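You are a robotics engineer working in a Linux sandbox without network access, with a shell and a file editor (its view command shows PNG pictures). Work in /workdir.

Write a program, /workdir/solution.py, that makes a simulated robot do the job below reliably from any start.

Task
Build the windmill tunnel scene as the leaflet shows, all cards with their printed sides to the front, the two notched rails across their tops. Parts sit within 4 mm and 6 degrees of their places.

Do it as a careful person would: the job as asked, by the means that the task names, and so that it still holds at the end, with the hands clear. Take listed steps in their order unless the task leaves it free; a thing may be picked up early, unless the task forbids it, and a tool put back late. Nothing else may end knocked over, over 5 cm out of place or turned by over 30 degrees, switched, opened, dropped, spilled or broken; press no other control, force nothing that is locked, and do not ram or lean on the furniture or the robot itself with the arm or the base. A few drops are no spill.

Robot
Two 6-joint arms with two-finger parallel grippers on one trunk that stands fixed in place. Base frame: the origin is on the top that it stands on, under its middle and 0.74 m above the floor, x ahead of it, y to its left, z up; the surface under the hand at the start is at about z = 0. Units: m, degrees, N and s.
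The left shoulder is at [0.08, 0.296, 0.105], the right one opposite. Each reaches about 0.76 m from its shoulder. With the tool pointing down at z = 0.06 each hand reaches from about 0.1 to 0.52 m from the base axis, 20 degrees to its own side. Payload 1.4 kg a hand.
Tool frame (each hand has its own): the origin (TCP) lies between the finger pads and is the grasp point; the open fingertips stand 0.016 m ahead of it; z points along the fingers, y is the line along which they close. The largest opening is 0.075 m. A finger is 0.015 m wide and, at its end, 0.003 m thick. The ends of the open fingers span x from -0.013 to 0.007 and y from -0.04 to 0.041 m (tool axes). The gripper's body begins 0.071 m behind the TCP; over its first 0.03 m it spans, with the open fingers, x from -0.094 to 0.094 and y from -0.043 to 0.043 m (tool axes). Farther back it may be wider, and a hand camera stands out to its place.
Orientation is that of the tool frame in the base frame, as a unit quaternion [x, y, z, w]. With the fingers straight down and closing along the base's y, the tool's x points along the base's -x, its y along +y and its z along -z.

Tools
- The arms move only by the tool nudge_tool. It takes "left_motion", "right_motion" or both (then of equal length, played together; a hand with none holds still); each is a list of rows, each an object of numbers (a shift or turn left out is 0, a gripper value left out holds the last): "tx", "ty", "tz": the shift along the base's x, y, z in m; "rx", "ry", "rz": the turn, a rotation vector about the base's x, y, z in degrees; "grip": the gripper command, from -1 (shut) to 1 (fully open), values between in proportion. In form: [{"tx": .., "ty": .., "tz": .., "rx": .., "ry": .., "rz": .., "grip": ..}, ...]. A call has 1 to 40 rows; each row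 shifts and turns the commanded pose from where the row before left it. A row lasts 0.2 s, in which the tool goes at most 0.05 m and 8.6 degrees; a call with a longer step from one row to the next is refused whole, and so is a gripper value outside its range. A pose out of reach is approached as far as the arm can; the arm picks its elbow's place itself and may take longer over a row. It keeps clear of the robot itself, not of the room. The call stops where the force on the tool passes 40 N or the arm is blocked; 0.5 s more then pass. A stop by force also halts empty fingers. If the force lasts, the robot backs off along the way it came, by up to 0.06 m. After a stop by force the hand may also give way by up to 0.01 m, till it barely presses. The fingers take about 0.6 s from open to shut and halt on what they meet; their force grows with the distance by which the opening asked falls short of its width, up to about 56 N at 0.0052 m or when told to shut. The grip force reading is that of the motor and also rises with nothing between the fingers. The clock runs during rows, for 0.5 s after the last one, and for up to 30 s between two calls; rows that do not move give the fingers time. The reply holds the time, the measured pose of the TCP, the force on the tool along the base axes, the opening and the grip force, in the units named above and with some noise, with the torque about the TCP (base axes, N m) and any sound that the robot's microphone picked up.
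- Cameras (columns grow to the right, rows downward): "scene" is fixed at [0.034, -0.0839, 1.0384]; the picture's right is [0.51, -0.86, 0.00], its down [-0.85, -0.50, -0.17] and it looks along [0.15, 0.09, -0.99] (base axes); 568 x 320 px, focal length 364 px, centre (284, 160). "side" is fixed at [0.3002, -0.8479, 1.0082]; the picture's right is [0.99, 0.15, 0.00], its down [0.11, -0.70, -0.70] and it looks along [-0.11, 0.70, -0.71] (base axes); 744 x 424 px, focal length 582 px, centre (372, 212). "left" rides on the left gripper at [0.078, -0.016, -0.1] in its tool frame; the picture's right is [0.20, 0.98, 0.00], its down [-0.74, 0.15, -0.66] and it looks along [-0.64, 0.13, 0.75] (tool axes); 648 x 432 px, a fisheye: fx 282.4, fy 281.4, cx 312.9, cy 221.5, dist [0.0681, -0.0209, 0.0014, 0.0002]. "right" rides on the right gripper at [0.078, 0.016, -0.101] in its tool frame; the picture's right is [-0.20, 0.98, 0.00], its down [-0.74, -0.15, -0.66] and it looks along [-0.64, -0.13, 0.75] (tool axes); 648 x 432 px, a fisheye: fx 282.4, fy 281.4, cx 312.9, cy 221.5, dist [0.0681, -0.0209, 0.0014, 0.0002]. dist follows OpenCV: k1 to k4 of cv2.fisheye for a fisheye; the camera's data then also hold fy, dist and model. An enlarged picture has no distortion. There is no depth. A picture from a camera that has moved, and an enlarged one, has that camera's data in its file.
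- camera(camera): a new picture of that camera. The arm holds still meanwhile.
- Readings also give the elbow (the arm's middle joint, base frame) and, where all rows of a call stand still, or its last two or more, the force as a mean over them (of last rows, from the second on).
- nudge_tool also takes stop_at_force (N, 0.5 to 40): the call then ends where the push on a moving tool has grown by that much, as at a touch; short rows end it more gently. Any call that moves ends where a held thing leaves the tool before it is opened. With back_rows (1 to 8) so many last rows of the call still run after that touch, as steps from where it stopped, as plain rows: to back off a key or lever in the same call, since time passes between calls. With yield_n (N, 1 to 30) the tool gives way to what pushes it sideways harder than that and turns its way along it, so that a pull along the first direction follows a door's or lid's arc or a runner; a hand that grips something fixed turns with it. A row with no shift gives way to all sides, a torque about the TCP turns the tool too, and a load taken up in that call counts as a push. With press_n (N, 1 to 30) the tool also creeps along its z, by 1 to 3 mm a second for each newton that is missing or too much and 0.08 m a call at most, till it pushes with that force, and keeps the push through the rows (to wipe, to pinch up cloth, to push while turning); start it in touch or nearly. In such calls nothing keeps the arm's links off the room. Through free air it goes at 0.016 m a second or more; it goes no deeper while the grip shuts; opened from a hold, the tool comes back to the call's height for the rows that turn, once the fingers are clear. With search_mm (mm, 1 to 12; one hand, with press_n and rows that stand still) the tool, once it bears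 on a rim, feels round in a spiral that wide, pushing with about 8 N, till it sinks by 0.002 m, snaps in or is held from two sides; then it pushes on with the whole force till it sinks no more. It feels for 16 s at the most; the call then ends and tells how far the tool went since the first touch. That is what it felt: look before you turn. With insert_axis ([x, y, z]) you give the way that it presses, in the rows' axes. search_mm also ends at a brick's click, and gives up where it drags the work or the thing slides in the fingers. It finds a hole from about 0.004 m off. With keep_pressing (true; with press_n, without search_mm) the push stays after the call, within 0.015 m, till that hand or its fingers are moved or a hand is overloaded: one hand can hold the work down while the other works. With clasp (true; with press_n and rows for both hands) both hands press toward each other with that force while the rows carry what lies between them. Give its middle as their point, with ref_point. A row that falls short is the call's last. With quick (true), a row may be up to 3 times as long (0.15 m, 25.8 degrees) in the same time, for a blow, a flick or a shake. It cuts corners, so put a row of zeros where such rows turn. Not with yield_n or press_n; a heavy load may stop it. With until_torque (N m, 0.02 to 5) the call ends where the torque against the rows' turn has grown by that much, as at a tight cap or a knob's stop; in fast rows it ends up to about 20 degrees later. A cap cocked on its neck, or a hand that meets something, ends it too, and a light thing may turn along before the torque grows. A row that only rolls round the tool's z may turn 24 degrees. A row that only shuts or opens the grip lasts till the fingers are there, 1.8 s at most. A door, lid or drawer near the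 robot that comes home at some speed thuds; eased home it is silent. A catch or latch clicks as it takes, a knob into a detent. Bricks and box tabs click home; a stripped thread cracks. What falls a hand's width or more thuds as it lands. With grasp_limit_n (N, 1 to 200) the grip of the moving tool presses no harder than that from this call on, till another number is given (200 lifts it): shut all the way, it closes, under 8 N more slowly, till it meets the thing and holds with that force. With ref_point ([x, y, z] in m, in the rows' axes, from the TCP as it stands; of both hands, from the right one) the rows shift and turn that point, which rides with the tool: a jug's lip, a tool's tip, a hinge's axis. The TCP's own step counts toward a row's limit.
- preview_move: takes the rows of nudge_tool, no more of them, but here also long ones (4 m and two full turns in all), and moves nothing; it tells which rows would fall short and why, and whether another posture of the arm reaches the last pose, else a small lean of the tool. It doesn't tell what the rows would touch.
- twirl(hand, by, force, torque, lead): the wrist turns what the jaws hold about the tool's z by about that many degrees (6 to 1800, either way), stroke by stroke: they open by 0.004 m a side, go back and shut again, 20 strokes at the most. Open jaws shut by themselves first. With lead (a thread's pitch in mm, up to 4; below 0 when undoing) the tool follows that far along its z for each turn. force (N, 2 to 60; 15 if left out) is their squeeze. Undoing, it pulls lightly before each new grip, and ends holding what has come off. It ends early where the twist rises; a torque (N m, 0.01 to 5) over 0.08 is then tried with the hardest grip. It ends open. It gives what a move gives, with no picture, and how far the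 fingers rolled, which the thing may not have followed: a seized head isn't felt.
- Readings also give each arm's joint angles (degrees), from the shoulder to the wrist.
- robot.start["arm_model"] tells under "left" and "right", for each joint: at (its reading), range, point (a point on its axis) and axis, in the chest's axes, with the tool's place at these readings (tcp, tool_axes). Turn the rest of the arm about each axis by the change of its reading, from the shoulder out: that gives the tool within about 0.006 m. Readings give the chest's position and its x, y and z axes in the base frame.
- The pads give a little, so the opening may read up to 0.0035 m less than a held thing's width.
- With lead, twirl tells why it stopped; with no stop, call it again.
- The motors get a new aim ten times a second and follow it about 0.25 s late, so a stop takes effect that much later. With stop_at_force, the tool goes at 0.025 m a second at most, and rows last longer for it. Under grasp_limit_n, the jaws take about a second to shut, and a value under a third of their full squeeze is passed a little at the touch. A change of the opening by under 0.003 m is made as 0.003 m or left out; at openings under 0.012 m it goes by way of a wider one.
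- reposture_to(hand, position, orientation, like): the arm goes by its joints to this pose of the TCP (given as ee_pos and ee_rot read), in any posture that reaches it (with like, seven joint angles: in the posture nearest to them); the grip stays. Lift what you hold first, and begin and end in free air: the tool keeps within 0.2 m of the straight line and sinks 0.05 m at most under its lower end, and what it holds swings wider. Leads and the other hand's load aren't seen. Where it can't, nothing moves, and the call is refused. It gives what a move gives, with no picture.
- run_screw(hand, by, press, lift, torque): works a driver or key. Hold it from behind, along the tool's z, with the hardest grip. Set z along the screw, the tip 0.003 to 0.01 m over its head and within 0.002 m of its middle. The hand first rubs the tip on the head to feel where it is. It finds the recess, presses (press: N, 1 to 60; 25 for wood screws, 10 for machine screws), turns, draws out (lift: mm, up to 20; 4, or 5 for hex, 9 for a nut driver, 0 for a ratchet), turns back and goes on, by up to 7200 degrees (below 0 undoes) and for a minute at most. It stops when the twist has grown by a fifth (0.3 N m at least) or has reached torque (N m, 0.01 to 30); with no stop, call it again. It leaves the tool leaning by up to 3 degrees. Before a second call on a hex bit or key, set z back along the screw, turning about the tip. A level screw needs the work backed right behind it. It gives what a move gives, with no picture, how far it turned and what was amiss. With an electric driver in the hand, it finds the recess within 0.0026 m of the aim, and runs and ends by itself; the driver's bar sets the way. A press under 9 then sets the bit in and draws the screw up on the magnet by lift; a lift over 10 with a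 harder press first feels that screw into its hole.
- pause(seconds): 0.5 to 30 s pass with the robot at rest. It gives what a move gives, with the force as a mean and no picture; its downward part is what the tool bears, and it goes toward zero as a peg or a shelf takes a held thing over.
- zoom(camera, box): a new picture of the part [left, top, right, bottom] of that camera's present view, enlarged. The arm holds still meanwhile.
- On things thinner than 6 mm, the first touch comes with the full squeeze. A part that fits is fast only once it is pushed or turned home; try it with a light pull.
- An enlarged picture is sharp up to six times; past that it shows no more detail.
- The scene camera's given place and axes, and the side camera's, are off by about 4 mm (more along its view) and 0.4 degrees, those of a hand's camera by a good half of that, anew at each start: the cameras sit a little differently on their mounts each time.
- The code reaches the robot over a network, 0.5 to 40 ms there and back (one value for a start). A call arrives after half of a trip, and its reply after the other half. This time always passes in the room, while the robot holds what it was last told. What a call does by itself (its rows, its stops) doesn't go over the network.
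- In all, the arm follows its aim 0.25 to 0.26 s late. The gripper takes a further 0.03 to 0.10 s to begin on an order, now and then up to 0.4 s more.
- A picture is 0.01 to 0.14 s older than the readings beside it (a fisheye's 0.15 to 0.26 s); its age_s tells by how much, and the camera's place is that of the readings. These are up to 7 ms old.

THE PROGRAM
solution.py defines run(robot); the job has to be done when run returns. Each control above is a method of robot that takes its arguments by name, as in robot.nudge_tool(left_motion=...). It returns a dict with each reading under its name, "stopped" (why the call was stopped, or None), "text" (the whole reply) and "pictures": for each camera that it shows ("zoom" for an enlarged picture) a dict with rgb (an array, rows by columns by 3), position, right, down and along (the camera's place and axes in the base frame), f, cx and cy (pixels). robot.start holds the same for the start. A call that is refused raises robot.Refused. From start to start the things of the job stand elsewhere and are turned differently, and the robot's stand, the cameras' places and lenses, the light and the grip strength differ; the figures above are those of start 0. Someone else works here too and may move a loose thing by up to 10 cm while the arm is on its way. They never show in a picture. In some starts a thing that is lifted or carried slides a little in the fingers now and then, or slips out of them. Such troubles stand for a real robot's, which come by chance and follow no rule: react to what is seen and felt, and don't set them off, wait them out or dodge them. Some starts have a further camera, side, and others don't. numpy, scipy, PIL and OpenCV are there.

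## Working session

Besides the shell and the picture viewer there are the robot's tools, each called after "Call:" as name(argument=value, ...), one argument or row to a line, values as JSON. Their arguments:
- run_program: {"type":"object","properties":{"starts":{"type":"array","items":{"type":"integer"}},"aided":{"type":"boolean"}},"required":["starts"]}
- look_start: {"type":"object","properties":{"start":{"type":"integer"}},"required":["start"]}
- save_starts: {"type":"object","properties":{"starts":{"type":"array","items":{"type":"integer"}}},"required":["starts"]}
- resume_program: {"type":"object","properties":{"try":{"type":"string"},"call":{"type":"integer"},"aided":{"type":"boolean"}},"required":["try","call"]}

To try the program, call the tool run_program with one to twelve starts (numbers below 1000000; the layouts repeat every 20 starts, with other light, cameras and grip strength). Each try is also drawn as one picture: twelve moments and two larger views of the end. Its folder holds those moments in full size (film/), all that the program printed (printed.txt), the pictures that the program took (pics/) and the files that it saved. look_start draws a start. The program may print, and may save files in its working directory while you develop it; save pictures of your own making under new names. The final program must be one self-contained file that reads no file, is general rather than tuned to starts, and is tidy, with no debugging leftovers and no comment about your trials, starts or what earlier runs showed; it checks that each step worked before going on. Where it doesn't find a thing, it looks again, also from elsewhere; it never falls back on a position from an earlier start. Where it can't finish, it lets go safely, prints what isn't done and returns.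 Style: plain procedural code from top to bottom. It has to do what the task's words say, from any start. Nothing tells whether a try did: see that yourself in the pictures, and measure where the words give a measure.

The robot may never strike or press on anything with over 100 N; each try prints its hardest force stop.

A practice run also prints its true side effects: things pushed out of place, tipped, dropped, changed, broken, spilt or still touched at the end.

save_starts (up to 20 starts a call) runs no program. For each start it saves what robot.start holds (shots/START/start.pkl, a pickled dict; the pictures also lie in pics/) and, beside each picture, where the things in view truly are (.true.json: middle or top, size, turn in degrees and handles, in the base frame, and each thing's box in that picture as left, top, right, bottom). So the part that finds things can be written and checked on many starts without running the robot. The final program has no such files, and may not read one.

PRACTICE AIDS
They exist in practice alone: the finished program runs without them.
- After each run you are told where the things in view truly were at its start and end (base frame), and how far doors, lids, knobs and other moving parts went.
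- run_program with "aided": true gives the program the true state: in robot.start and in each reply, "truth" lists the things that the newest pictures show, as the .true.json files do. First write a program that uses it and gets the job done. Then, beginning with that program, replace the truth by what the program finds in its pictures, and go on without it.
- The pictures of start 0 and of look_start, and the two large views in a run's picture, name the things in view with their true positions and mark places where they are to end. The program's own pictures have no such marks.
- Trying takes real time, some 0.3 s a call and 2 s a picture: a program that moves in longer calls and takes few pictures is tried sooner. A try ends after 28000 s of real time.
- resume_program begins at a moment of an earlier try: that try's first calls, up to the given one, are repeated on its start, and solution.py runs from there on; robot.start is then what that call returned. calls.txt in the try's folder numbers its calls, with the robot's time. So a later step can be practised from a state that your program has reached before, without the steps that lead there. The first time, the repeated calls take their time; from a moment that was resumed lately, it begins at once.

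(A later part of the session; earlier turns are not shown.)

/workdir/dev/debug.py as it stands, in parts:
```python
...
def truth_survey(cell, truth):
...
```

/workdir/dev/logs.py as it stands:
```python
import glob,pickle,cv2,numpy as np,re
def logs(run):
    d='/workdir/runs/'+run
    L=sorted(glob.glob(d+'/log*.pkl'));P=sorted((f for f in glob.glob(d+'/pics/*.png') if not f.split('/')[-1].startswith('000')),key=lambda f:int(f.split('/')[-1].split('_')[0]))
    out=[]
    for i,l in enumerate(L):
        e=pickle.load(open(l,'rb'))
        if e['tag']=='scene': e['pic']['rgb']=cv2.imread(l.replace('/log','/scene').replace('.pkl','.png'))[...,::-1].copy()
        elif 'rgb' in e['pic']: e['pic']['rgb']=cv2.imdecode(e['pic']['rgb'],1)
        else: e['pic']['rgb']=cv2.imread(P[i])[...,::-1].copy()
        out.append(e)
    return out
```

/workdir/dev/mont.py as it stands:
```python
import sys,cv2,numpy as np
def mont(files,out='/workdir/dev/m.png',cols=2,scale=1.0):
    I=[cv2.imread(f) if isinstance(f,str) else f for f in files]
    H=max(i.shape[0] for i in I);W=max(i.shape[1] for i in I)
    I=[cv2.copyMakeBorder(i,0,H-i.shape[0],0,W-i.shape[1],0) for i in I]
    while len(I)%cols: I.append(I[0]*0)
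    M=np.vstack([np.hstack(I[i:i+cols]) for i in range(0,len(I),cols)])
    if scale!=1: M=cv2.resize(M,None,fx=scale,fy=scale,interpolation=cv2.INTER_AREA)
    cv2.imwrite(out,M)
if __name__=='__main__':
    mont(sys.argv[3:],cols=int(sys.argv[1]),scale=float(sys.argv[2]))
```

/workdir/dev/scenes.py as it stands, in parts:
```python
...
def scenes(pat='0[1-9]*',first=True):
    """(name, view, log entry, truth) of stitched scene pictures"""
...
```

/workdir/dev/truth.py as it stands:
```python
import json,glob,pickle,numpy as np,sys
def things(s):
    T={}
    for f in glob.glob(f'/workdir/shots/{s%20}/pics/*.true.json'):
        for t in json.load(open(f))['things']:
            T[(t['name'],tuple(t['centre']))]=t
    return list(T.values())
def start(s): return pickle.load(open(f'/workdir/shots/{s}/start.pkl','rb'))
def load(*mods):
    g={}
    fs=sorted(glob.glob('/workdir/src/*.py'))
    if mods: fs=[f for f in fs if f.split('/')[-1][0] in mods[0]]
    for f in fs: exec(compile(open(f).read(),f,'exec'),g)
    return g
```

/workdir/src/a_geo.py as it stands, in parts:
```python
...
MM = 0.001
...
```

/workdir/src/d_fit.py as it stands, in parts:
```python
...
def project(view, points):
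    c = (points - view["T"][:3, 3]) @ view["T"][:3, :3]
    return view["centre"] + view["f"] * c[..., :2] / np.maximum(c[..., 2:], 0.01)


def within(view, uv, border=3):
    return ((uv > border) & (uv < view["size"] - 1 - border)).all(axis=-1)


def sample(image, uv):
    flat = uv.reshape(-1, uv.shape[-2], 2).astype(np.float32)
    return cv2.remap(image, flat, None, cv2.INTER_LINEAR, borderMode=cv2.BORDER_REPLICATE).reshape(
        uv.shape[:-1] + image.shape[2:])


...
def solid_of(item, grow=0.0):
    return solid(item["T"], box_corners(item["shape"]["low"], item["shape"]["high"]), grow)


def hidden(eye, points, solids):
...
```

```bash
cd /workdir && cat src/g_tune.py src/h_task.py
```

```text
# ---------------------------------------------------------------- calibration
# The joints' readings and the cameras' mounts are off by several degrees and millimetres. Pictures of the
# base from several postures of both arms tell by how much.

def solve_calibration(cell, guess):
    """Adjusts the base's pose, the joints' offsets and the camera mounts to the sights. Gives the worst misfit."""
    arms = list(cell["arms"].values())
    joints = np.array([0.6, 0.35, 0.8, 3, 1.6, 2.5]) * DEG
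    spread = np.r_[9 * MM, 9 * MM, 0.7 * DEG, np.tile([*joints] + [2.2 * MM] * 3 + [0.25 * DEG] * 3 + [3 * MM] * 3, 2)]

    def move_of(arm, own):
        """How the arm must shift for the tool to be about where it was read at the start, as it is in spite of the offsets."""
        return arm["first"] + own[12:] - forward(arm, arm["first reading"] + own[:6])[:3, 3]

    def misfits(z):
        x = z * spread
        base, rows = guess @ on_table(*x[:3]), []
        for arm, own in zip(arms, x[3:].reshape(2, 15)):
            if arm["sights"]:
                q, seen = map(np.array, zip(*arm["sights"]))
                D = inv(base) @ shift(*move_of(arm, own)) @ forward(arm, q + own[:6]) @ arm["mount"] @ screw(own[6:12]) @ seen
                rows.append(np.c_[D[:, :3, 3] / (0.8 * MM), rotvec(D) / (0.2 * DEG)])
        return np.vstack(rows)

    z = least_squares(lambda z: np.r_[misfits(z).ravel(), z], np.zeros(len(spread)), loss="soft_l1", f_scale=2.5).x
    x = z * spread
    for arm, own in zip(arms, x[3:].reshape(2, 15)):
        arm.update(error=own[:6], eye=arm["mount"] @ screw(own[6:12]), shift=shift(*move_of(arm, own)))
    cell["things"]["base"]["T"] = guess @ on_table(*x[:3])
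    return abs(misfits(z)).max()


def lookouts(cell, arm, target, count):
    """Postures that have the target in view and differ from each other as much as they can."""
    q = postures_facing(cell, arm, target, 0.22, 0.28, 40 * DEG)
    if not len(q):
        return []
    chosen = [q[abs(q[:, 5]).argmin()]]
    while len(chosen) < min(count, len(q)):
        apart = np.linalg.norm((q[:, None] - chosen) * (1, 1, 1, 1, 1, 0.6), axis=-1).min(axis=1)
        chosen.append(q[apart.argmax()])
    return chosen[:1] + sorted(chosen[1:], key=lambda q: q[5])


def calibrate(cell):
    base, poor = cell["things"]["base"], 0
    guess = base["T"]
    for arm in cell["arms"].values():
        arm["sights"] = []
    for arm in cell["arms"].values():
        for q in lookouts(cell, arm, moved(base["T"], BASE_TOP * Z), 6):
            with suppress(Blocked):
                travel(cell, arm, q, 0, 25 * MM)
                view = hand_picture(cell, arm, moved(base["T"], box_corners((-0.13, -0.1, 0.02), (0.13, 0.1, 0.02))))
                wide = 1 / (1 + len(arm["sights"]))
                free = [freedom(base["T"], np.array([9, 9, 0]) * MM * wide, (0, 0, 2 * DEG * wide), [0]),
                        freedom(tool_of(arm), 7 * MM * wide, 2.6 * DEG * wide ** 0.7, [0])]
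                found = fit(view, [base], free, screens(cell, arm, [base]), 12)
                debug_fit(view, found, "calibrate", found["match"][0])
                note("  sight %.2f" % found["match"][0])
                poor = 0 if found["match"][0] > 0.72 else poor + 1
                if poor == 2:
                    raise Missing("the base isn't where it was")
                if not poor:
                    arm["sights"].append((arm["read"], inv(view["T"]) @ found["poses"][0]))
                    misfit = solve_calibration(cell, guess)
        travel(cell, arm, PARKED)
        if len(arm["sights"]) < 4 or misfit > 7:
            raise Trouble("the %s arm's pictures of the base don't agree" % arm["side"])
        note(arm["side"], len(arm["sights"]), "misfit %.1f" % misfit, arm["error"] / DEG, (inv(arm["mount"]) @ arm["eye"])[:3, 3] / MM, (base["T"] - guess)[:2, 3] / MM)
    cell["scene"]["T"] = base["T"] @ inv(guess) @ cell["scene"]["T"]
    survey(cell)


# ---------------------------------------------------------------- grasps and seats
# A seat is the name of a base or rack, or None for the table, with a pose in that thing's frame.

# For each kind: the opening to come and go with, and how far the part is lifted to be out of its seat.
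OPENING = dict(card=14 * MM, title=8 * MM, rail=24 * MM, light=52 * MM)
LIFT = dict(card=20 * MM, title=20 * MM, rail=19 * MM, light=14 * MM)


def grasps_of(kind):
    """Tool poses in the part's frame, and what each costs."""
    if kind == "card":
        spots = [(shift(0, y * MM, CARD_H - 18 * MM) @ turn(X, tilt * DEG) @ turn(Z, side * np.pi / 2),
                  (y / 45) ** 2 + (tilt / 40) ** 2 + 0.5 * min(max(0, side * tilt) / 20, 1.5) ** 2)
                 for y in range(-30, 31, 15) for tilt in range(-45, 46, 5) for side in (-1, 1)]
    elif kind == "title":
        spots = [(shift(0, y * MM, TITLE_H - 9 * MM) @ turn(X, tilt * DEG) @ turn(Z, side * np.pi / 2), (y / 40) ** 2)
                 for y in (-27, -18, -9, 0, 9, 18, 27) for tilt in range(-56, 57, 4) for side in (-1, 1)
                 if abs(tilt) < 35 or y * tilt < 0 and abs(y) > 20]
    elif kind == "rail":
        spots = [(shift(x * MM, 0, RAIL_H - 8.5 * MM + 7 * MM * abs(np.sin(tilt * DEG))) @ turn(Y, tilt * DEG) @ turn(Z, side),
                  (x / 30) ** 2 + (tilt / 30) ** 2)
                 for x in (-22, 0, 22) for tilt in range(-40, 41, 5) for side in (0, np.pi)]
    else:
        spots = [(shift(z=BASE_TOP - RECESS_FLOOR + 1.5 * MM + 7 * MM * abs(np.sin(tilt * DEG))) @ turn(Z, yaw * DEG) @ turn(Y, tilt * DEG),
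                  (tilt / 20) ** 2) for yaw in range(0, 360, 20) for tilt in range(-30, 31, 10)]
    return np.array([T @ turn(Y, np.pi) @ shift(z=-TIP) for T, _ in spots]), np.array([cost for _, cost in spots])


def pose_of(cell, seat):
    return cell["things"][seat[0]]["T"] @ seat[1] if seat[0] else seat[1]


def seat_of(cell, item):
    """Where the part stands, with the lean that it has in its slot taken out."""
    if not item["on"]:
        return None, item["T"]
    local = inv(cell["things"][item["on"]]["T"]) @ item["T"]
    return item["on"], level(local, local[2, 3])


def ways_of(kind, seat):
    """The ways into or out of a seat: the part's lowest and highest pose in the seat's frame, and a cost.

    A card may lean as far as its slot allows, which extends the arm's reach. The title card's slot lies so
    close to the cards and rails that the hand may have to lean away and let the card slide home by itself."""
    up = shift(z=LIFT[kind])
    ways = [(np.eye(4), up, 0.0)]
    if kind == "card":
        ways += [(turn(Y, s * 1.2 * DEG), up @ turn(Y, s * 4 * DEG), 0.6) for s in (-1, 1)]
    if kind == "title" and seat[0] == "base":
        ways += [(shift(z=short * MM) @ turn(Y, -lean * DEG), up @ turn(Y, -lean * DEG), lean / 12)
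                 for lean, short in ((4, 8), (7, 10.5), (10, 11.5))]
    return ways


def merits(cell, arm, item, seat, grasps):
    """For each way and grasp, how comfortably the arm can take the part from this seat or set it there."""
    kind, rows = item["kind"], []
    skip = [item["name"]] + (ORDER if kind == "rail" and seat[0] else [seat[0]] if kind in ("light", "title") else [])
    for *ends, cost in ways_of(kind, seat):
        low, high = [joints_for(arm, pose_of(cell, seat) @ end @ grasps) for end in ends]
        room = np.minimum(slack(arm, low, 24 * DEG), slack(arm, high, 24 * DEG))
        merit, good = np.full(len(grasps), -np.inf), room > 1 * DEG
        if good.any():
            gap = clearance(cell, arm, low[good], OPENING[kind], skip=skip, floor=-5 * MM)
            merit[good] = np.where(gap > 1 * MM, -5 * DEG / (room[good] + 1 * DEG) - 8 * MM / (abs(gap) + 1 * MM), -np.inf)
        rows.append(merit - cost)
    return np.array(rows)


def places_of(cell, name):
    """Where the part belongs on the base; a list, as some parts may be turned."""
    if name == "light":
        return [("base", shift(RECESS_X, 0, RECESS_FLOOR) @ turn(Z, yaw * DEG)) for yaw in range(0, 360, 20)]
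    if name.startswith("rail"):
        taken = [np.sign(seat_of(cell, t)[1][1, 3]) for t in cell["things"].values()
                 if t["kind"] == "rail" and t["on"] and t["name"] != name]
        return [("base", shift(-11 * MM, side * RAIL_Y, RAIL_SEAT) @ turn(Z, yaw))
                for side in (-1, 1) for yaw in (0, np.pi) if side not in taken]
    return [("base", shift(SLOT_X[name], 0, BASE_FLOOR))]


def stations(cell, item):
    """Free slots, or free spots on the table, where the part can be put down to be taken anew."""
    others = [t for t in cell["things"].values() if t is not item]
    if item["kind"] in ("card", "title"):
        seats = [(t["name"], shift(x, 0, t["shape"]["floor"]) @ turn(Z, yaw)) for t in others if t["kind"] in ("base", "rack")
                 for x in t["shape"][item["kind"] + " slots"] for yaw in (0, np.pi)]
        return [s for s in seats if all(np.linalg.norm(pose_of(cell, s)[:3, 3] - t["T"][:3, 3]) > 8 * MM
                                        for t in others if t["on"])]
    seats = [(None, on_table(x, y, yaw * DEG)) for x in (0.15, 0.2, 0.25, 0.3) for y in np.arange(-0.15, 0.31, 0.075)
             for yaw in (range(0, 360, 45) if item["kind"] == "rail" else [0])]
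    outline = lattice(item["shape"]["low"], item["shape"]["high"], 0.017)
    return [s for s in seats if all(box_distance(t["T"], t["shape"]["low"], t["shape"]["high"], moved(s[1], outline)).min() > 0.025
                                    for t in others)]


def holding(cell, item):
    return next((arm for arm in cell["arms"].values() if arm["held"] is item), None)


def next_move(cell, item, places):
    """The arm, grasp and seat with which the part's best route to one of its places begins, and whether it ends there.

    If no single grasp serves well both where it is and where it belongs, the route leads over stations."""
    arms, (grasps, cost), carrier = list(cell["arms"].values()), grasps_of(item["kind"]), holding(cell, item)
    if carrier:
        grasps, cost = np.vstack([grasps, inv(carrier["in_hand"])[None]]), np.r_[cost, 0]

    def rated(seats, setting=None):
        """For each seat, arm and grasp, its merit, less a penalty for grasps like those that have failed there."""
        table = np.array([[merits(cell, arm, item, seat, grasps).max(axis=0) - cost / 2 for arm in arms] for seat in seats])
        for side, failed, while_setting in item["failures"]:
            if while_setting == setting:
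                table[:, list(cell["arms"]).index(side)] -= 2.5 * (abs(grasps - failed)[:, :3, :3].max(axis=(1, 2)) < 0.2)
        return table

    if carrier:
        source = np.array([[-np.inf] * (len(grasps) - 1) + [0 if arm is carrier else -np.inf] for arm in arms])
    else:
        source = rated([seat_of(cell, item)], False)[0]
    seats, table, onward = list(places), rated(places, True), np.zeros(len(places))
    if (source + table).max() < -4.5 and (free := stations(cell, item)):
        seats, table, onward = seats + free, np.vstack([table, rated(free)]), np.r_[onward, [-np.inf] * len(free)]
        for _ in range(2):
            best = (table + onward[:, None, None]).max(axis=0)
            onward = np.maximum(onward, (table + best).max(axis=(1, 2)) - 1)
    total = source + table + onward[:, None, None]
    while np.isfinite(total.max()):
        s, a, g = np.unravel_index(total.argmax(), total.shape)
        arm, grasp = arms[a], grasps[g]
        note("==", item["name"], arm["side"], "merit %.1f %.1f" % (total.max(), onward[s]), seats[s][0], seats[s][1][:2, 3] / MM, grasp[:3, 2], moved(grasp, TIP * Z) / MM)
        if not carrier and not permitted(cell, arm, item, seat_of(cell, item), grasp):
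            total[:, a, g] = -np.inf
        elif not permitted(cell, arm, item, seats[s], grasp):
            total[s, a, g] = -np.inf
        else:
            return arm, grasp, seats[s], s < len(places)
    raise Trouble("no grasp for the %s" % item["name"])


def best_way(cell, arm, item, seat, grasp):
    """The part's lowest and highest pose in the seat's frame for this grasp."""
    merit = merits(cell, arm, item, seat, grasp[None])[:, 0]
    return ways_of(item["kind"], seat)[merit.argmax()][:2]


def permitted(cell, arm, item, seat, grasp):
    """Whether the robot would let the hand go to this seat, or a little nearer to its body, and rise from it."""
    low, high = [pose_of(cell, seat) @ end @ grasp for end in best_way(cell, arm, item, seat, grasp)]
    over = leaning(arm, shift(z=0.03) @ high, moved(high, TIP * Z) + 0.03 * Z)
    nearer = [shift(*6 * MM * unit((body - low[:3, 3]) * (1, 1, 0))) @ low for body in (np.zeros(3), arm["point"][0])]
    tests = [np.clip(joints_for(arm, T), *(arm["limits"] + (DEG, -DEG)).T) for T in [high] + nearer]
    return over is not None and all(allowed(cell, arm, q) for q in tests + [over])
```

```bash
cd /workdir && cat src/i_do.py src/j_run.py dev/debug.py; cat dev/t31.py; cat dev/sum.py; cat dev/r.sh
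```

```text
# ---------------------------------------------------------------- taking and setting a part

# What to add to the aim, across and along the slot, when a part has not gone in.
RETRIES = np.array([(0, 0), (0, 0), (0, 1.6), (0, -1.6), (1.2, 0), (-1.2, 0), (0, 3), (0, -3)]) * MM


def hover(cell, arm, T, pivot, opening=None):
    """Travels to pose T, or as near to it as the joints and a safe gap to all things allow."""
    spots = [leaning(arm, T @ shift(y=side * MM), pivot) for side in (0, 6, -6, 12, -12)]
    spots = [q for q in spots if q is not None]
    if not spots:
        raise Trouble("out of the %s arm's reach" % arm["side"])
    gaps = clearance(cell, arm, spots, opening or arm["opening"], load_of(arm))
    travel(cell, arm, spots[np.minimum(gaps, 11 * MM).round(3).argmax()], opening)


def reachable(arm, T, pivot):
    """Pose T, leaned about a point of the tool as far as the joints need."""
    q = leaning(arm, T, moved(T, pivot), 0.7 * DEG)
    if q is None:
        raise Trouble("out of the %s arm's reach" % arm["side"])
    return tool_at(arm, q)


def take(cell, arm, item, grasp):
    kind, holder = item["kind"], cell["things"][item["on"] or item["name"]]
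    if kind == "rail" and go_watch(cell, arm, item, 0.2, 0.27):     # from right above, a rail hardly stands out
        look_at(cell, arm, item, holder)
    low, high = best_way(cell, arm, item, seat_of(cell, item), grasp)
    overlap = item["shape"]["high"][2] - moved(grasp, TIP * Z)[2]
    above = shift(z=overlap + (16 if kind in ("card", "title") else 34) * MM)
    goal = pose_of(cell, seat_of(cell, item)) @ low @ grasp
    for _ in range(3):
        hover(cell, arm, above @ goal, moved(above @ goal, TIP * Z), OPENING[kind])
        look_at(cell, arm, item, holder)
        note("  found", item["name"], "%.2f" % item["match"], (pose_of(cell, seat_of(cell, item)) @ low @ grasp - goal)[:3, 3] / MM)
        if item["match"] < 0.35:
            raise Missing("the %s isn't where it was" % item["name"])
        goal = pose_of(cell, seat_of(cell, item)) @ low @ grasp
        if miss_at(tool_of(arm), above @ goal, FINGERTIPS) < 25 * MM:
            break
    astride = shift(*(moved(item["T"] @ grasp, TIP * Z) - moved(goal, TIP * Z))) @ goal
    for rise, tolerance, weights, step in ((overlap + 4 * MM, 1.2, (0.5, 1, 0.3), 8), (0, 1, (0.7, 1, 0.7), 5)):
        aim = reachable(arm, shift(z=rise) @ astride, TIP * Z)
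        if steer(cell, arm, aim, FINGERTIPS, tolerance * MM, weights, step * MM) > 3.5 * MM:
            withdraw(cell, arm, item)
            raise Trouble("the fingers don't get round the %s" % item["name"])
    steer(cell, arm, goal, FINGERTIPS, 1 * MM, (0.6, 1, 0.6))
    set_grip(cell, arm, 0)
    note("took", item["name"], "opening %.1f" % (arm["opening"] / MM))
    if not -4 * MM < arm["opening"] - thickness_of(item) < 1.5 * MM or arm["opening"] < 0.5 * MM:
        set_grip(cell, arm, OPENING[kind])
        withdraw(cell, arm, item)
        raise Trouble("the fingers have missed the %s" % item["name"])
    off = inv(tool_of(arm)) @ goal
    in_hand = screw(np.r_[off[:3, 3] * (1, 0, 1), rotvec(off) * (0, 1, 0)]) @ inv(grasp)
    out = pose_of(cell, seat_of(cell, item)) @ high @ inv(in_hand)
    arm.update(held=item, in_hand=in_hand, as_taken=in_hand)
    item["on"] = None
    steer(cell, arm, out, moved(in_hand, foot_of(item)), 2 * MM, step=4 * MM, rounds=2)


def line_up(cell, arm, seat, high, watcher):
    """Brings the held part, by sight, right over its seat."""
    item, holder, watched = arm["held"], cell["things"].get(seat[0]), bool(watcher)
    for look in range(5):
        view = look_at(cell, arm, item, holder)
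        fit_held(cell, arm, view, watched)
        if watcher and look == 0:
            watched = watch_held(cell, arm, holder)
            fit_held(cell, arm, view, watched)
        off = moved(inv(pose_of(cell, seat) @ high) @ item["T"], foot_of(item)) - foot_of(item)
        note("  look", (off / MM).round(1).tolist())
        if look and abs(off[:, :2]).max() < 1.6 * MM and np.ptp(off[:, 2]) < 2.5 * MM:
            break
        steer(cell, arm, pose_of(cell, seat) @ high @ inv(arm["in_hand"]), moved(arm["in_hand"], foot_of(item)),
              0.8 * MM, (0.6, 1, 0.3))


def seen_in_seat(cell, watcher, item, seat, *spreads):
    """The part's pose in its seat's frame, as the free arm's camera sees it; None where it isn't plain."""
    T = watch(cell, watcher, item, cell["things"][seat[0]], [(np.eye(4), spread) for spread in spreads])
    if T is not None:
        note("  over", ((moved(inv(pose_of(cell, seat)) @ T, foot_of(item)) - foot_of(item)) / MM).round(1).tolist(), rotvec(inv(pose_of(cell, seat)) @ T) / DEG)
        return inv(pose_of(cell, seat)) @ T


def lower_into(cell, arm, seat, watcher):
    """Lines the held part up and lowers it into its seat; lifts it and tries again where it doesn't go in."""
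    item = arm["held"]
    low, high = best_way(cell, arm, item, seat, inv(arm["in_hand"]))
    tool_at = lambda T: pose_of(cell, seat) @ T @ inv(arm["in_hand"])
    enough = 6 * MM if item["kind"] == "light" else max(0.4 * (high[2, 3] - low[2, 3] - 4 * MM), 1.5 * MM)
    for across, along in RETRIES:
        offset = shift(across, along) if item["kind"] != "rail" else shift(along, across)
        line_up(cell, arm, seat, offset @ high, watcher)
        left = press_down(cell, arm, tool_at(offset @ high), tool_at(shift(z=-2 * MM) @ low), arm["in_hand"][:3, 3]) - 2 * MM
        note("  left %.1f" % (left / MM))
        if watcher and item["kind"] == "title":                     # it may have been pushed up between the pads
            if (seen := seen_in_seat(cell, watcher, item, seat, (0.7, 1.2, 3, 2, 1, 0.5))) is not None:
                left = max(left, moved(seen, foot_of(item))[:, 2].max() - low[2, 3] - 0.5 * MM)
        if left < enough:
            return
        steer(cell, arm, tool_at(shift(z=4 * MM) @ high), moved(arm["in_hand"], foot_of(item)), 2 * MM, rounds=3)
    raise Trouble("the %s doesn't go into its place" % item["name"])


def withdraw(cell, arm, item):
    """Draws the open fingers up off the part."""
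    rise = max(corners_of(item)[:, 2].max() - moved(tool_of(arm), TIP * Z)[2], 0) + 8 * MM
    steer(cell, arm, reachable(arm, shift(z=rise) @ tool_of(arm), TIP * Z), FINGERTIPS, 3 * MM, step=5 * MM, rounds=2)


def check_seat(cell, watcher, item, seat):
    """Makes sure that the part which has been let go stands all the way down in its seat."""
    wide = (4, 4, 4, 6, 6, 0) if item["kind"] == "light" else (0.7, 1.5, 5, 2.5, 4 if item["kind"] == "title" else 2.5, 0.5)
    seen = seen_in_seat(cell, watcher, item, seat, PLAY[item["kind"]], wide)
    if seen is None:
        if item["match"] < 0.5:
            raise Missing("the %s isn't to be seen in its place" % item["name"])
    elif (abs(moved(seen, foot_of(item)) - foot_of(item)) > (5 * MM, 4 * MM, 3.5 * MM)).any():
        item.update(T=pose_of(cell, seat) @ seen, rest=seat[1] @ seen)
        raise Trouble("the %s isn't all the way home" % item["name"])


def set_down(cell, arm, seat):
    item, watcher = arm["held"], other_arm(cell, arm)
    T = shift(z=11 * MM) @ pose_of(cell, seat) @ best_way(cell, arm, item, seat, inv(arm["in_hand"]))[1]
    hover(cell, arm, T @ inv(arm["in_hand"]), T[:3, 3])
    if not seat[0] or item["kind"] == "light" or not go_watch(cell, watcher, item):
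        watcher = None
    lower_into(cell, arm, seat, watcher)
    arm["held"] = None
    item.update(T=pose_of(cell, seat), on=seat[0], rest=seat[1], failures=[])
    set_grip(cell, arm, OPENING[item["kind"]])
    withdraw(cell, arm, item)
    look_at(cell, arm, item, cell["things"][seat[0] or item["name"]])
    note("  set", item["name"], "match %.2f" % item["match"], (inv(pose_of(cell, seat)) @ item["T"])[:3, 3] / MM, rotvec(inv(pose_of(cell, seat)) @ item["T"]) / DEG)
    if seat[0] == "base":
        check_seat(cell, watcher or arm, item, seat)


def follow_fall(cell, item):
    """A part that slips out right over a seat falls into it. Any other has to be looked for."""
    for seat in places_of(cell, item["name"]) + stations(cell, item):
        if seat[0] and miss_at(level(pose_of(cell, seat)), level(item["T"]), foot_of(item)) < 6 * MM:
            item.update(T=pose_of(cell, seat), on=seat[0], rest=seat[1])
            return
    item["T"] = level(item["T"])


# ---------------------------------------------------------------- the job

STEPS = ["light"] + ORDER + ["rail 1", "rail 2", "title"]           # in the leaflet's order


def bring(cell, name):
    """Takes the part to its place, by way of stations where it has to."""
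    item = cell["things"][name]
    for _ in range(4):
        park(cell)
        if item["kind"] in ("card", "title") and not item["on"] and not holding(cell, item):
            raise Missing("the %s has fallen" % name)
        arm, grasp, seat, home = next_move(cell, item, places_of(cell, name))
        try:
            if not arm["held"]:
                take(cell, arm, item, grasp)
            set_down(cell, arm, seat)
        except Trouble as trouble:
            if not isinstance(trouble, Missing):
                item["failures"].append((arm["side"], grasp, bool(arm["held"])))
            raise
        if home:
            return
    raise Trouble("no route for the %s" % name)


def persist(cell, step, *arguments):
    """Repeats a step till it has worked. After each setback it looks at the whole table anew."""
    for attempt in range(7):
        try:
            if attempt and step is not survey:
                survey(cell)
            return step(cell, *arguments)
        except Trouble as trouble:
            print("Setback:", trouble)
            note("SETBACK", trouble)
    raise Trouble("too many setbacks")


def raise_arms(cell):
    """Nothing is known of the table yet, so the hands go straight up before they swing out."""
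    for arm in cell["arms"].values():
        T = tool_of(arm)
        up = [leaning(arm, shift(z=s) @ T, moved(T, TIP * Z) + s * Z) for s in (0.02, 0.04, 0.06)]
        play(cell, arm, [q for q in up if q is not None] + [np.r_[arm["read"][0], RAISED[1:]], PARKED])


def let_go(cell):
    """Puts down what a hand still holds, in a free slot or on a free spot of the table."""
    for arm in cell["arms"].values():
        if item := arm["held"]:
            item["failures"] = []
            set_down(cell, arm, next_move(cell, item, stations(cell, item))[2])


def run(robot):
    cell, to_do = make_cell(robot), list(STEPS)
    try:
        raise_arms(cell)
        for step in (survey, calibrate, name_cards):
            persist(cell, step)
        while to_do:
            persist(cell, bring, to_do[0])
            to_do.pop(0)
        persist(cell, survey)
        to_do = [t["name"] for t in riders_of(cell, cell["things"]["base"]) if t["seen"] > 8 and t["match"] < 0.3]
        note("final", ["%.2f/%d" % (t["match"], t["seen"]) for t in riders_of(cell, cell["things"]["base"])])
    except Trouble as trouble:
        print("Stopped:", trouble)
        note("TROUBLE", trouble)
    for step in (let_go, park):
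        with suppress(Trouble):
            persist(cell, step)
    print("Not in place: " + ", ".join(to_do) if to_do else "The scene is built.")


# DEBUG
import pickle, time
np.set_printoptions(precision=1, suppress=True, linewidth=200)
LOGN = [0]; TRACE = []; TR = []
def log(cell, tag, reply, **more):
    LOGN[0] += 1
    arms = {s: {k: v for k, v in a.items() if k not in ("lens", "held")} | dict(held=a["held"] and a["held"]["name"]) for s, a in cell["arms"].items()}
    pic = dict(reply["pictures"]["zoom"]) if "zoom" in reply["pictures"] else dict(list(reply["pictures"].values())[0])
    if tag == "scene": cv2.imwrite("scene%03d.png" % LOGN[0], pic["rgb"][..., ::-1])
    else: pic["rgb"] = cv2.imencode(".jpg", np.ascontiguousarray(pic["rgb"]), [1, 97])[1]
    if tag == "scene": del pic["rgb"]
    pickle.dump(dict(tag=tag, pic=pic, truth=reply.get("truth"), arms=arms, room=cell["room"], things={n: {k: v for k, v in t.items() if k != "shape"} for n, t in cell["things"].items()}, **more), open("log%03d.pkl" % LOGN[0], "wb"))
def surveyed(cell):
    log(cell, "whole", cell["robot"].camera(camera="scene"))
def note(*words):
    open("notes.txt", "a").write("[%d] " % LOGN[0] + " ".join(str(w) for w in words) + "\n")
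def trace(*words):
    open("trace.txt", "a").write("[%d] " % LOGN[0] + " ".join(str(w) for w in words) + " | " + " ".join("%.1f,%.1f,%.1f" % tuple(t / MM) for t in TRACE) + "\n")
    TRACE.clear()
def debug_fit(view, res, text, quality):
    im = view.setdefault("overlay", np.ascontiguousarray(view["rgb"][..., ::-1])); P = res["pieces"]
    if len(P["owner"]):
        a = project(view, placed(res["poses"], P["owner"], P["middle"] - 0.6 * P["half"])); b = project(view, placed(res["poses"], P["owner"], P["middle"] + 0.6 * P["half"]))
        for u, v, m in zip(a, b, res["piece_match"]):
            cv2.line(im, tuple(np.int32(u * 16)), tuple(np.int32(v * 16)), (0, 255, 0) if m > 0.6 else (255, 200, 0) if m > 0.25 else (255, 0, 255), 1, cv2.LINE_AA, 4)
    view["line"] = view.get("line", 0) + 16
    t = "%d %s %.2f | " % (LOGN[0], text, quality) + " ".join("%.2f/%d" % m for m in zip(res["match"], res["seen"]))
    cv2.putText(im, t, (3, view["line"]), 0, .5, (0, 0, 0), 3); cv2.putText(im, t, (3, view["line"]), 0, .5, (255, 255, 255), 1)
    cv2.imwrite("fit%03d.jpg" % LOGN[0], im)
def truth_pose(t):
    yaw = (t["yaw"] + 90) * DEG
    return on_table(*t["centre"][:2], yaw) @ shift(z=t["foot_top_z"][0])
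def truth_survey(cell, truth):
    T = {}; rails = 0
    for t in truth:
        c = t["name"].split()[0]; P = truth_pose(t)
        if t["name"] == "slotted base": T["base"] = thing("base", "base", base_shape(), P)
        if c in ORDER and "card" in t["name"]: T[c] = thing(c, "card", card_shape(c), P @ shift(-t["tilt"] * MM) @ turn(Y, t["tilt"] * DEG), "rack 1" if c in ("yellow", "blue", "cream") else "rack 2")
        if "title card" in t["name"]: T["title"] = thing("title", "title", title_shape(), P, "rack 2")
        if c == "battery": T["light"] = thing("light", "light", light_shape(), P)
        if c == "notched":
            rails += 1; T["rail %d" % rails] = thing("rail %d" % rails, "rail", rail_shape(), P)
    T["rack 1"] = thing("rack 1", "rack", rack_shape(3), level(T["blue"]["T"]))
    T["rack 2"] = thing("rack 2", "rack", rack_shape(4), level(T["red"]["T"]) @ shift(18 * MM))
    for t in T.values():
        if t["on"]:
            x = (inv(T[t["on"]]["T"]) @ t["T"])[0, 3]; xs = T[t["on"]]["shape"]["title slots"]
            t["rest"] = shift(xs[abs(xs - x).argmin()], 0, RACK_FLOOR)
    cell["things"] = T
    far = max(corners_of(t)[:, 0].max() for t in T.values())
    far = max([far] + [t["centre"][0] + 0.165 for t in truth if "spacing" in t["name"]])
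    cell["room"] = dict(cell["room"], leaflet=(shift(far + 0.005) @ turn(Y, 30 * DEG), np.array([0, -1, 0]), np.array([0.2, 1, 0.35])))
from scenes import *
import sys,time,os
os.chdir('/tmp')
out=[]
g['note']=lambda *w:out.append(w)
g['park']=g['surveyed']=lambda c:0
def nosearch(cell,G,o): out.append(('SEARCH',G[0]['name']))
g['search']=nosearch
first={'f':True,'l':False}[sys.argv[2]] if sys.argv[2:] else True
for name,v,e,tr in scenes(sys.argv[1],first):
    cell=cell_of(e);out.clear();g['scene_picture']=lambda *a:v
    if first: cell['things']=make_kit()
    if any('rest' not in t for t in cell['things'].values()): continue
    old={n:t['T'] for n,t in cell['things'].items()}
    t0=time.time();survey(cell);row=[];T=cell['things']
    if first and tr:
        c=dict(room={});truth_survey(c,tr);TT=c['things'];D=TT['base']['T']@inv(T['base']['T'])
    else: TT={n:dict(T[n],T=P) for n,P in old.items()};D=TT['base']['T']@inv(T['base']['T']);row.append('D %s %.0f'%((old['base']-T['base']['T'])[:2,3]/MM,yaw_of(D)/DEG))
    for n,t in T.items():
        if t['on'] or 'match' not in t: continue
        tt=min([u for u in TT.values() if u['kind']==t['kind']],key=lambda u:np.linalg.norm((u['T']-t['T'])[:3,3]))
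        E=inv(tt['T'])@D@t['T'];row.append('%s %.2f %.0f,%.0f'%(n[::len(n)-1],t['match'],np.hypot(*E[:2,3])/MM,0 if n=='light' else (yaw_of(E)/DEG+90)%180-90 if 'rail' in n or n=='rack 1' else yaw_of(E)/DEG))
    if not first: row.append(' '.join('%.1f/%d'%(t['match'],t['seen']) for t in riders_of(cell,T['base'])))
    print(name[9:],' | '.join(row),[w[1] for w in out if w[0]=='SEARCH'],'leaf',['%.3f'%(w[1]+(D@T['base']['T']-T['base']['T'])[0,3]) for w in out if 'leaflet' in w[0]],'%.0fs'%(time.time()-t0),flush=True);cv2.imwrite('/tmp/s_%s.jpg'%name[9:11],v['overlay'])
import sys,glob,re
for d in sorted(glob.glob('/workdir/runs/%s_*'%sys.argv[1])):
    t=open(d+'/notes.txt').read().split('\n');print('--',d.split('/')[-1],'looks',sum(' look ' in l for l in t),'presses',sum('  left ' in l for l in t),'takes',sum('took' in l for l in t))
    cur=''
    for l in t:
        if '==' in l:cur=l.split()[2]
        nums=[float(x) for x in re.findall(r'-?\d+\.\d*',l.split(']',1)[-1])]
        if re.search('SETBACK|TROUBLE|MOVED|FALLEN|slid|cut short',l) or 'watched' in l and max(map(abs,nums))>2.6 or '  left ' in l and nums[0]>2.5 or ' over ' in l and max(nums[2],nums[5])>2.5 or ' set ' in l and nums[0]<.55 or 'misfit' in l and nums[0]>5:print('  ',cur,l[:170])
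#!/bin/bash
# run a script from stdin with the dev helpers on the path
cd /workdir/dev; cat > /tmp/r_$$.py; PYTHONPATH=/workdir/dev:$PYTHONPATH python3 /tmp/r_$$.py "$@"
```

```bash
cd /workdir && cat dev/scenes.py; ls runs | head -100; cat dev/state.py; cat dev/sub.py
```

```text
from state import *
def scenes(pat='0[1-9]*',first=True):
    """(name, view, log entry, truth) of stitched scene pictures"""
    for d in sorted(glob.glob('/workdir/runs/'+pat)):
        for f in sorted(glob.glob(d+'/scene*.png')):
            n=int(f[-7:-4])
            if first is not None and (n==1)!=first: continue
            e=pickle.load(open(d+'/log%03d.pkl'%n,'rb'));e['pic']['rgb']=cv2.imread(f)[...,::-1].copy()
            try: e2=pickle.load(open(d+'/log%03d.pkl'%(n+1),'rb'));tr=e2['truth'] if e2['tag']=='whole' else None
            except FileNotFoundError: tr=None
            v=make_view(e['pic']);v['T']=e.get('T',v['T'])
            yield d.split('/')[-1]+':%d'%n,v,e,tr
002_start1
003_start1
004_start1
005_start2
006_start2
007_start2
008_start0
008_start17
009_start0
009_start5
009_start8
010_start0
011_start0
012_start0
013_start0
013_start3
014_start0
015_start0
015_start3
016_start21
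016_start22
016_start24
016_start25
017_start26
017_start27
017_start28
017_start29
017_start30
017_start31
017_start33
017_start37
018_start20
018_start29
018_start31
018_start32
018_start33
018_start34
018_start35
018_start36
018_start38
018_start39
019_start33
from truth import *
from logs import logs
g=load();exec(open('/workdir/dev/debug.py').read(),g);globals().update(g)
g['note']=lambda *w:print(*w)
from mont import mont
def shape_of(t):
    k=t['kind']
    return base_shape() if k=='base' else card_shape(t['name'] if t['name'] in ORDER else None) if k=='card' else title_shape() if k=='title' else rail_shape() if k=='rail' else light_shape() if k=='light' else rack_shape(3 if t['name']=='rack 1' else 4)
def cell_of(e):
    cell=dict(things={n:dict(dict(missed=0),**t,shape=shape_of(t)) for n,t in e['things'].items()},arms={s:dict(a) for s,a in e['arms'].items()},room=e['room'] if isinstance(e['room'],dict) else dict(zip(('mast','leaflet'),e['room'])))
    for a in cell['arms'].values():
        a.setdefault('shift',np.eye(4))
        if 'shifted' in a: m=a.pop('shifted');a.update(point=a['point']-m,tool=shift(*-m)@a['tool'],shift=shift(*m))
    for a in cell['arms'].values(): a['held']=cell['things'][a['held']] if a['held'] else None
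    return cell
def last(): return sorted(glob.glob('/workdir/runs/*'))[-1].split('/')[-1]
def rect(v,T,u,w,origin,ur,wr,s=6,grid=5):
    """rectified picture of the plane origin + a*u + b*w in frame T (mm)"""
    a,b=np.meshgrid(np.arange(ur[0],ur[1],1/s),np.arange(wr[1],wr[0],-1/s))
    P=(np.array(origin)+a[...,None]*u+b[...,None]*w)*MM
    uv=project(v,moved(T,P.reshape(-1,3))).reshape(a.shape+(2,)).astype(np.float32)
    im=cv2.remap(np.ascontiguousarray(v['rgb'][...,::-1]),uv,None,cv2.INTER_CUBIC)
    for i in range(-200,200,grid):
        for j in range(-200,200,grid):
            if grid: cv2.circle(im,(int(round((i-ur[0])*s)),int(round((wr[1]-j)*s))),1,(255,255,255) if i%(2*grid) or j%(2*grid) else (0,255,255),-1)
    return im
def replay(L,n):
    e=L[n-1];cell=cell_of(e);arm=cell['arms'][e['side']];v=make_view(e['pic']);v['T']=tool_of(arm)@arm['eye']
    return cell,arm,v
def true_in_base(e,item):
    """true centre of the part in the base's frame (mm), and the estimate's own centre"""
    tb=[t for t in e['truth'] if t['name'].startswith('slotted')]
    key={'rail':'notched','light':'battery','title':'white title'}.get(item['kind'],item['name'])
    tr=[t for t in e['truth'] if t['name'].startswith(key)]
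    if not tb or not tr: return None
    t=min(tr,key=lambda t:np.linalg.norm(t['centre']-item['T'][:3,3]))
    return moved(inv(truth_pose(tb[0])),t['centre'])/MM
def est_in_base(B,T,item): return moved(inv(B)@T,[0,0,(0.035 if item['kind']=='light' else item['shape']['high'][2])/2])/MM
def sub(f,*pairs):
    f='/workdir/'+f;s=open(f).read()
    for a,b in pairs:
        assert a in s,(f,a);s=s.replace(a,b)
    open(f,'w').write(s)
```

```bash
cd /workdir && python3 dev/mont.py 3 0.55 runs/016_start25/scene001.png runs/017_start31/scene001.png runs/017_start26/scene001.png runs/018_start35/scene001.png runs/018_start36/scene001.png runs/016_start24/scene001.png; python3 -c "
import cv2;print(cv2.imread('/workdir/dev/m.png').shape)"
```

```text
(1021, 1945, 3)
```

View /workdir/dev/m.png

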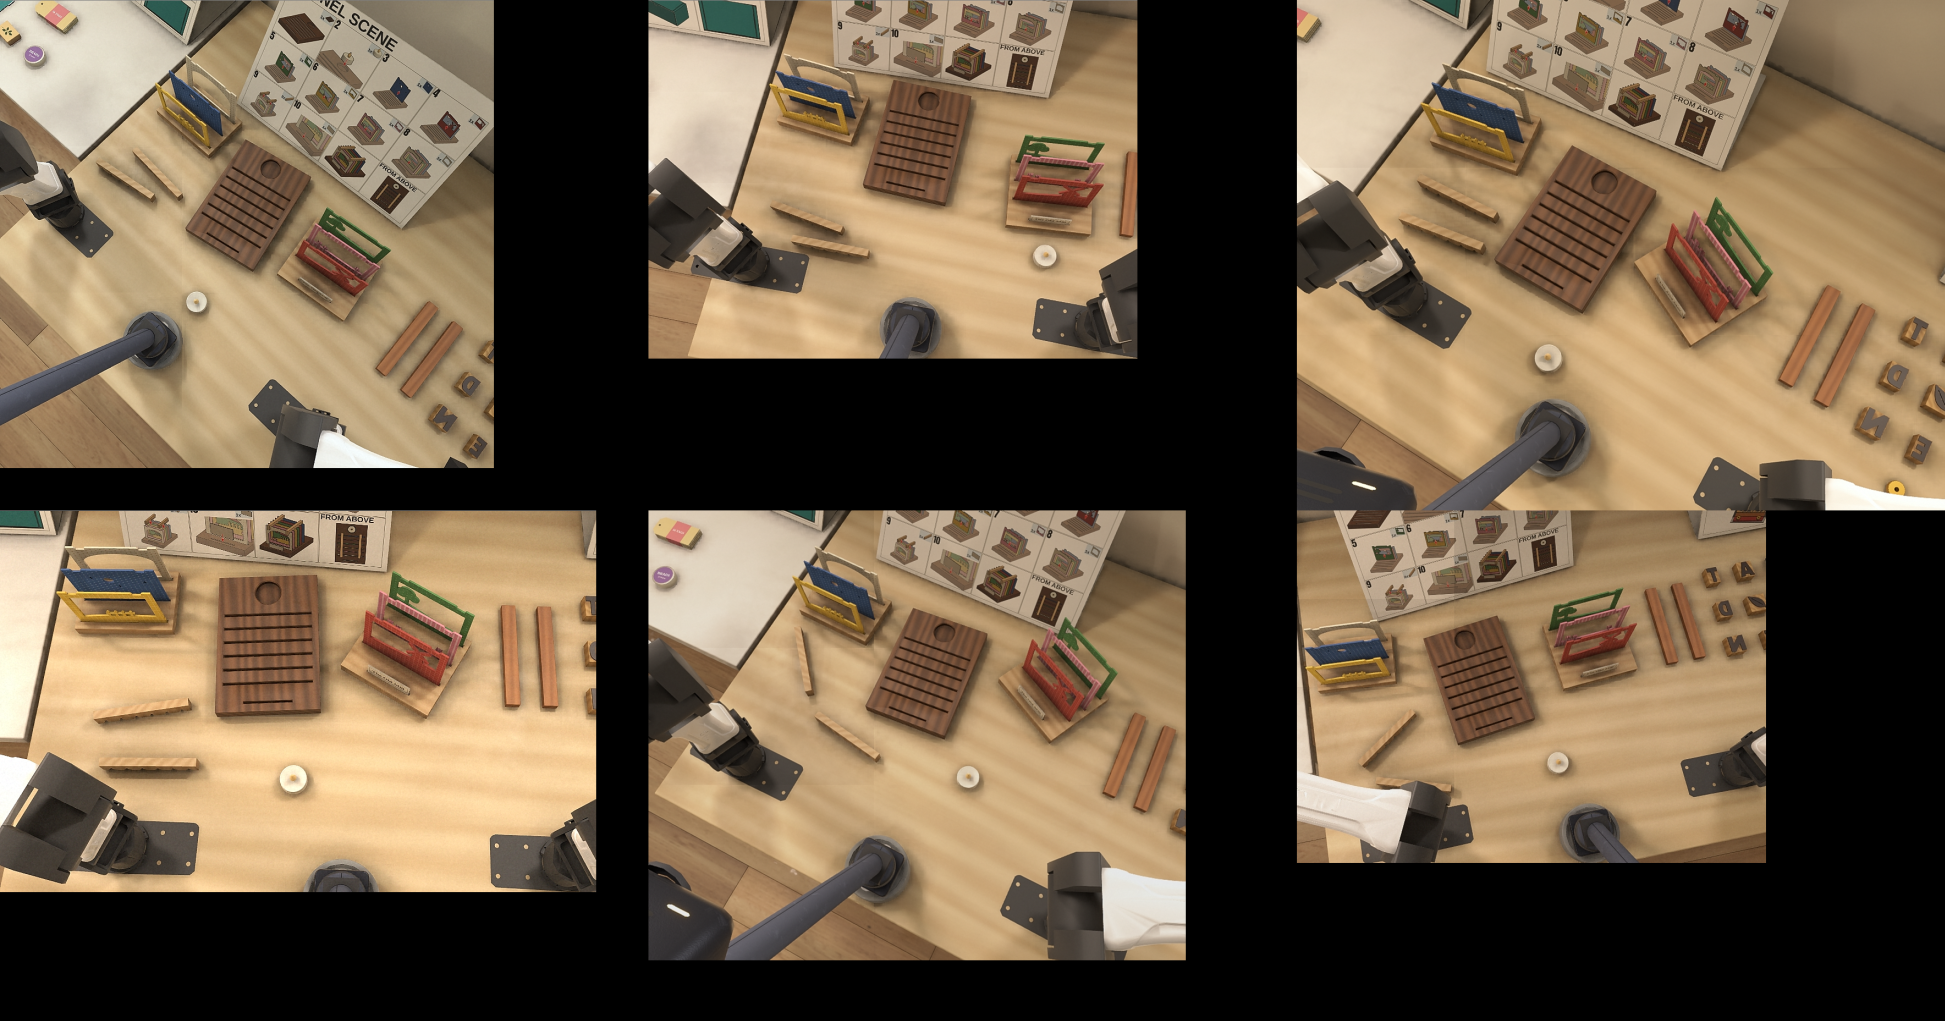

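```bash
cd /workdir && dev/r.sh <<'E'
from scenes import *
for name,v,e,tr in scenes('01[678]*',True):
    c=dict(room={});truth_survey(c,tr)
    sol=[solid_of(t,8*MM) for t in c['things'].values()]
    x,y=np.meshgrid(np.arange(.3,.6,.002),np.arange(-.1,.3,.002),indexing='ij');P=np.stack([x,y,0*x],-1)
    uv=project(v,P);tone=sample(v['tone'],uv);ok=within(v,uv)&~hidden(v['T'][:3,3],P.reshape(-1,3),sol).reshape(x.shape)
    tab=np.median(tone[:50][ok[:50]],axis=0);d=tone-tab
    pap=ok&(d[...,0]<-.08)&(d[...,2]<-.05)&(d[...,1]<0)
    cnt=pap.sum(1)*2;r=np.nonzero(cnt>100)[0]
    print(name[9:],tab.round(2).tolist(),'foot',x[r[0],0].round(3) if len(r) else None,'max before',cnt[:r[0]-4].max() if len(r) else cnt.max(),'after',cnt[r[0]:r[0]+8] if len(r) else '', np.median(d[r[0]+3:r[0]+8][pap[r[0]+3:r[0]+8]],axis=0).round(2).tolist() if len(r) else '')
E
```

```text
21:1 [4.940000057220459, 0.18000000715255737, 0.33000001311302185] foot 0.574 max before 100 after [104 108  86 126 162  48  26  42] [-0.12999999523162842, -0.07999999821186066, -0.1599999964237213]
22:1 [4.880000114440918, 0.1899999976158142, 0.36000001430511475] foot 0.524 max before 0 after [110   0   0  18  22  32  58  46] [-0.3199999928474426, -0.029999999329447746, -0.10000000149011612]
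24:1 [4.929999828338623, 0.20000000298023224, 0.33000001311302185] foot None max before 92 after  
25:1 [4.920000076293945, 0.14000000059604645, 0.2800000011920929] foot None max before 70 after  
26:1 [4.900000095367432, 0.20000000298023224, 0.3499999940395355] foot None max before 58 after  
27:1 [4.849999904632568, 0.20000000298023224, 0.3100000023841858] foot None max before 74 after  
28:1 [4.920000076293945, 0.1899999976158142, 0.33000001311302185] foot 0.52 max before 8 after [204  34  80  76  52  44  36  32] [-0.3499999940395355, -0.029999999329447746, -0.11999999731779099]
29:1 [5.010000228881836, 0.23000000417232513, 0.3400000035762787] foot 0.524 max before 0 after [128  68  76  50  30  34  28  24] [-0.20999999344348907, -0.05000000074505806, -0.12999999523162842]
30:1 [4.900000095367432, 0.2199999988079071, 0.3400000035762787] foot 0.542 max before 0 after [170 254 224 158 114  38  80  36] [-0.1899999976158142, -0.05999999865889549, -0.14000000059604645]
31:1 [5.03000020980835, 0.1899999976158142, 0.3100000023841858] foot 0.486 max before 0 after [162 146 148 126  90  30  38  34] [-0.1599999964237213, -0.05999999865889549, -0.14000000059604645]
33:1 [5.0, 0.18000000715255737, 0.30000001192092896] foot 0.542 max before 0 after [348 226 316 328  88  64  48  46] [-0.1599999964237213, -0.05999999865889549, -0.12999999523162842]
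37:1 [4.860000133514404, 0.20000000298023224, 0.3400000035762787] foot 0.54 max before 0 after [132 108 148 198 180  98  70  48] [-0.18000000715255737, -0.05999999865889549, -0.15000000596046448]
20:1 [4.860000133514404, 0.2199999988079071, 0.3499999940395355] foot 0.488 max before 0 after [218 154 154 232 142 162  60  46] [-0.18000000715255737, -0.07000000029802322, -0.15000000596046448]
29:1 [5.010000228881836, 0.23000000417232513, 0.3400000035762787] foot 0.524 max before 0 after [128  68  80  50  30  34  28  24] [-0.20999999344348907, -0.05000000074505806, -0.12999999523162842]
31:1 [5.03000020980835, 0.1899999976158142, 0.3100000023841858] foot 0.486 max before 0 after [162 148 148 126  88  30  38  34] [-0.1599999964237213, -0.05999999865889549, -0.14000000059604645]
32:1 [4.889999866485596, 0.20000000298023224, 0.3499999940395355] foot None max before 82 after  
33:1 [5.0, 0.18000000715255737, 0.30000001192092896] foot 0.542 max before 0 after [346 226 318 328  88  62  48  46] [-0.1599999964237213, -0.05999999865889549, -0.12999999523162842]
34:1 [4.960000038146973, 0.20000000298023224, 0.3199999928474426] foot 0.53 max before 0 after [264 134 220  90  42  50  34  32] [-0.2199999988079071, -0.05000000074505806, -0.14000000059604645]
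35:1 [5.170000076293945, 0.1899999976158142, 0.3199999928474426] foot 0.508 max before 18 after [136 184 144  98 102  52  48  62] [-0.1599999964237213, -0.07000000029802322, -0.12999999523162842]
36:1 [5.070000171661377, 0.18000000715255737, 0.30000001192092896] foot 0.544 max before 0 after [358   0   0  12  24  54  34  36] [-0.1599999964237213, -0.05999999865889549, -0.11999999731779099]
38:1 [5.159999847412109, 0.1899999976158142, 0.2800000011920929] foot 0.506 max before 0 after [108  64   0   0  60  32  32  32] [-0.17000000178813934, -0.05000000074505806, -0.11999999731779099]
39:1 [4.769999980926514, 0.23999999463558197, 0.3499999940395355] foot None max before 76 after  
```

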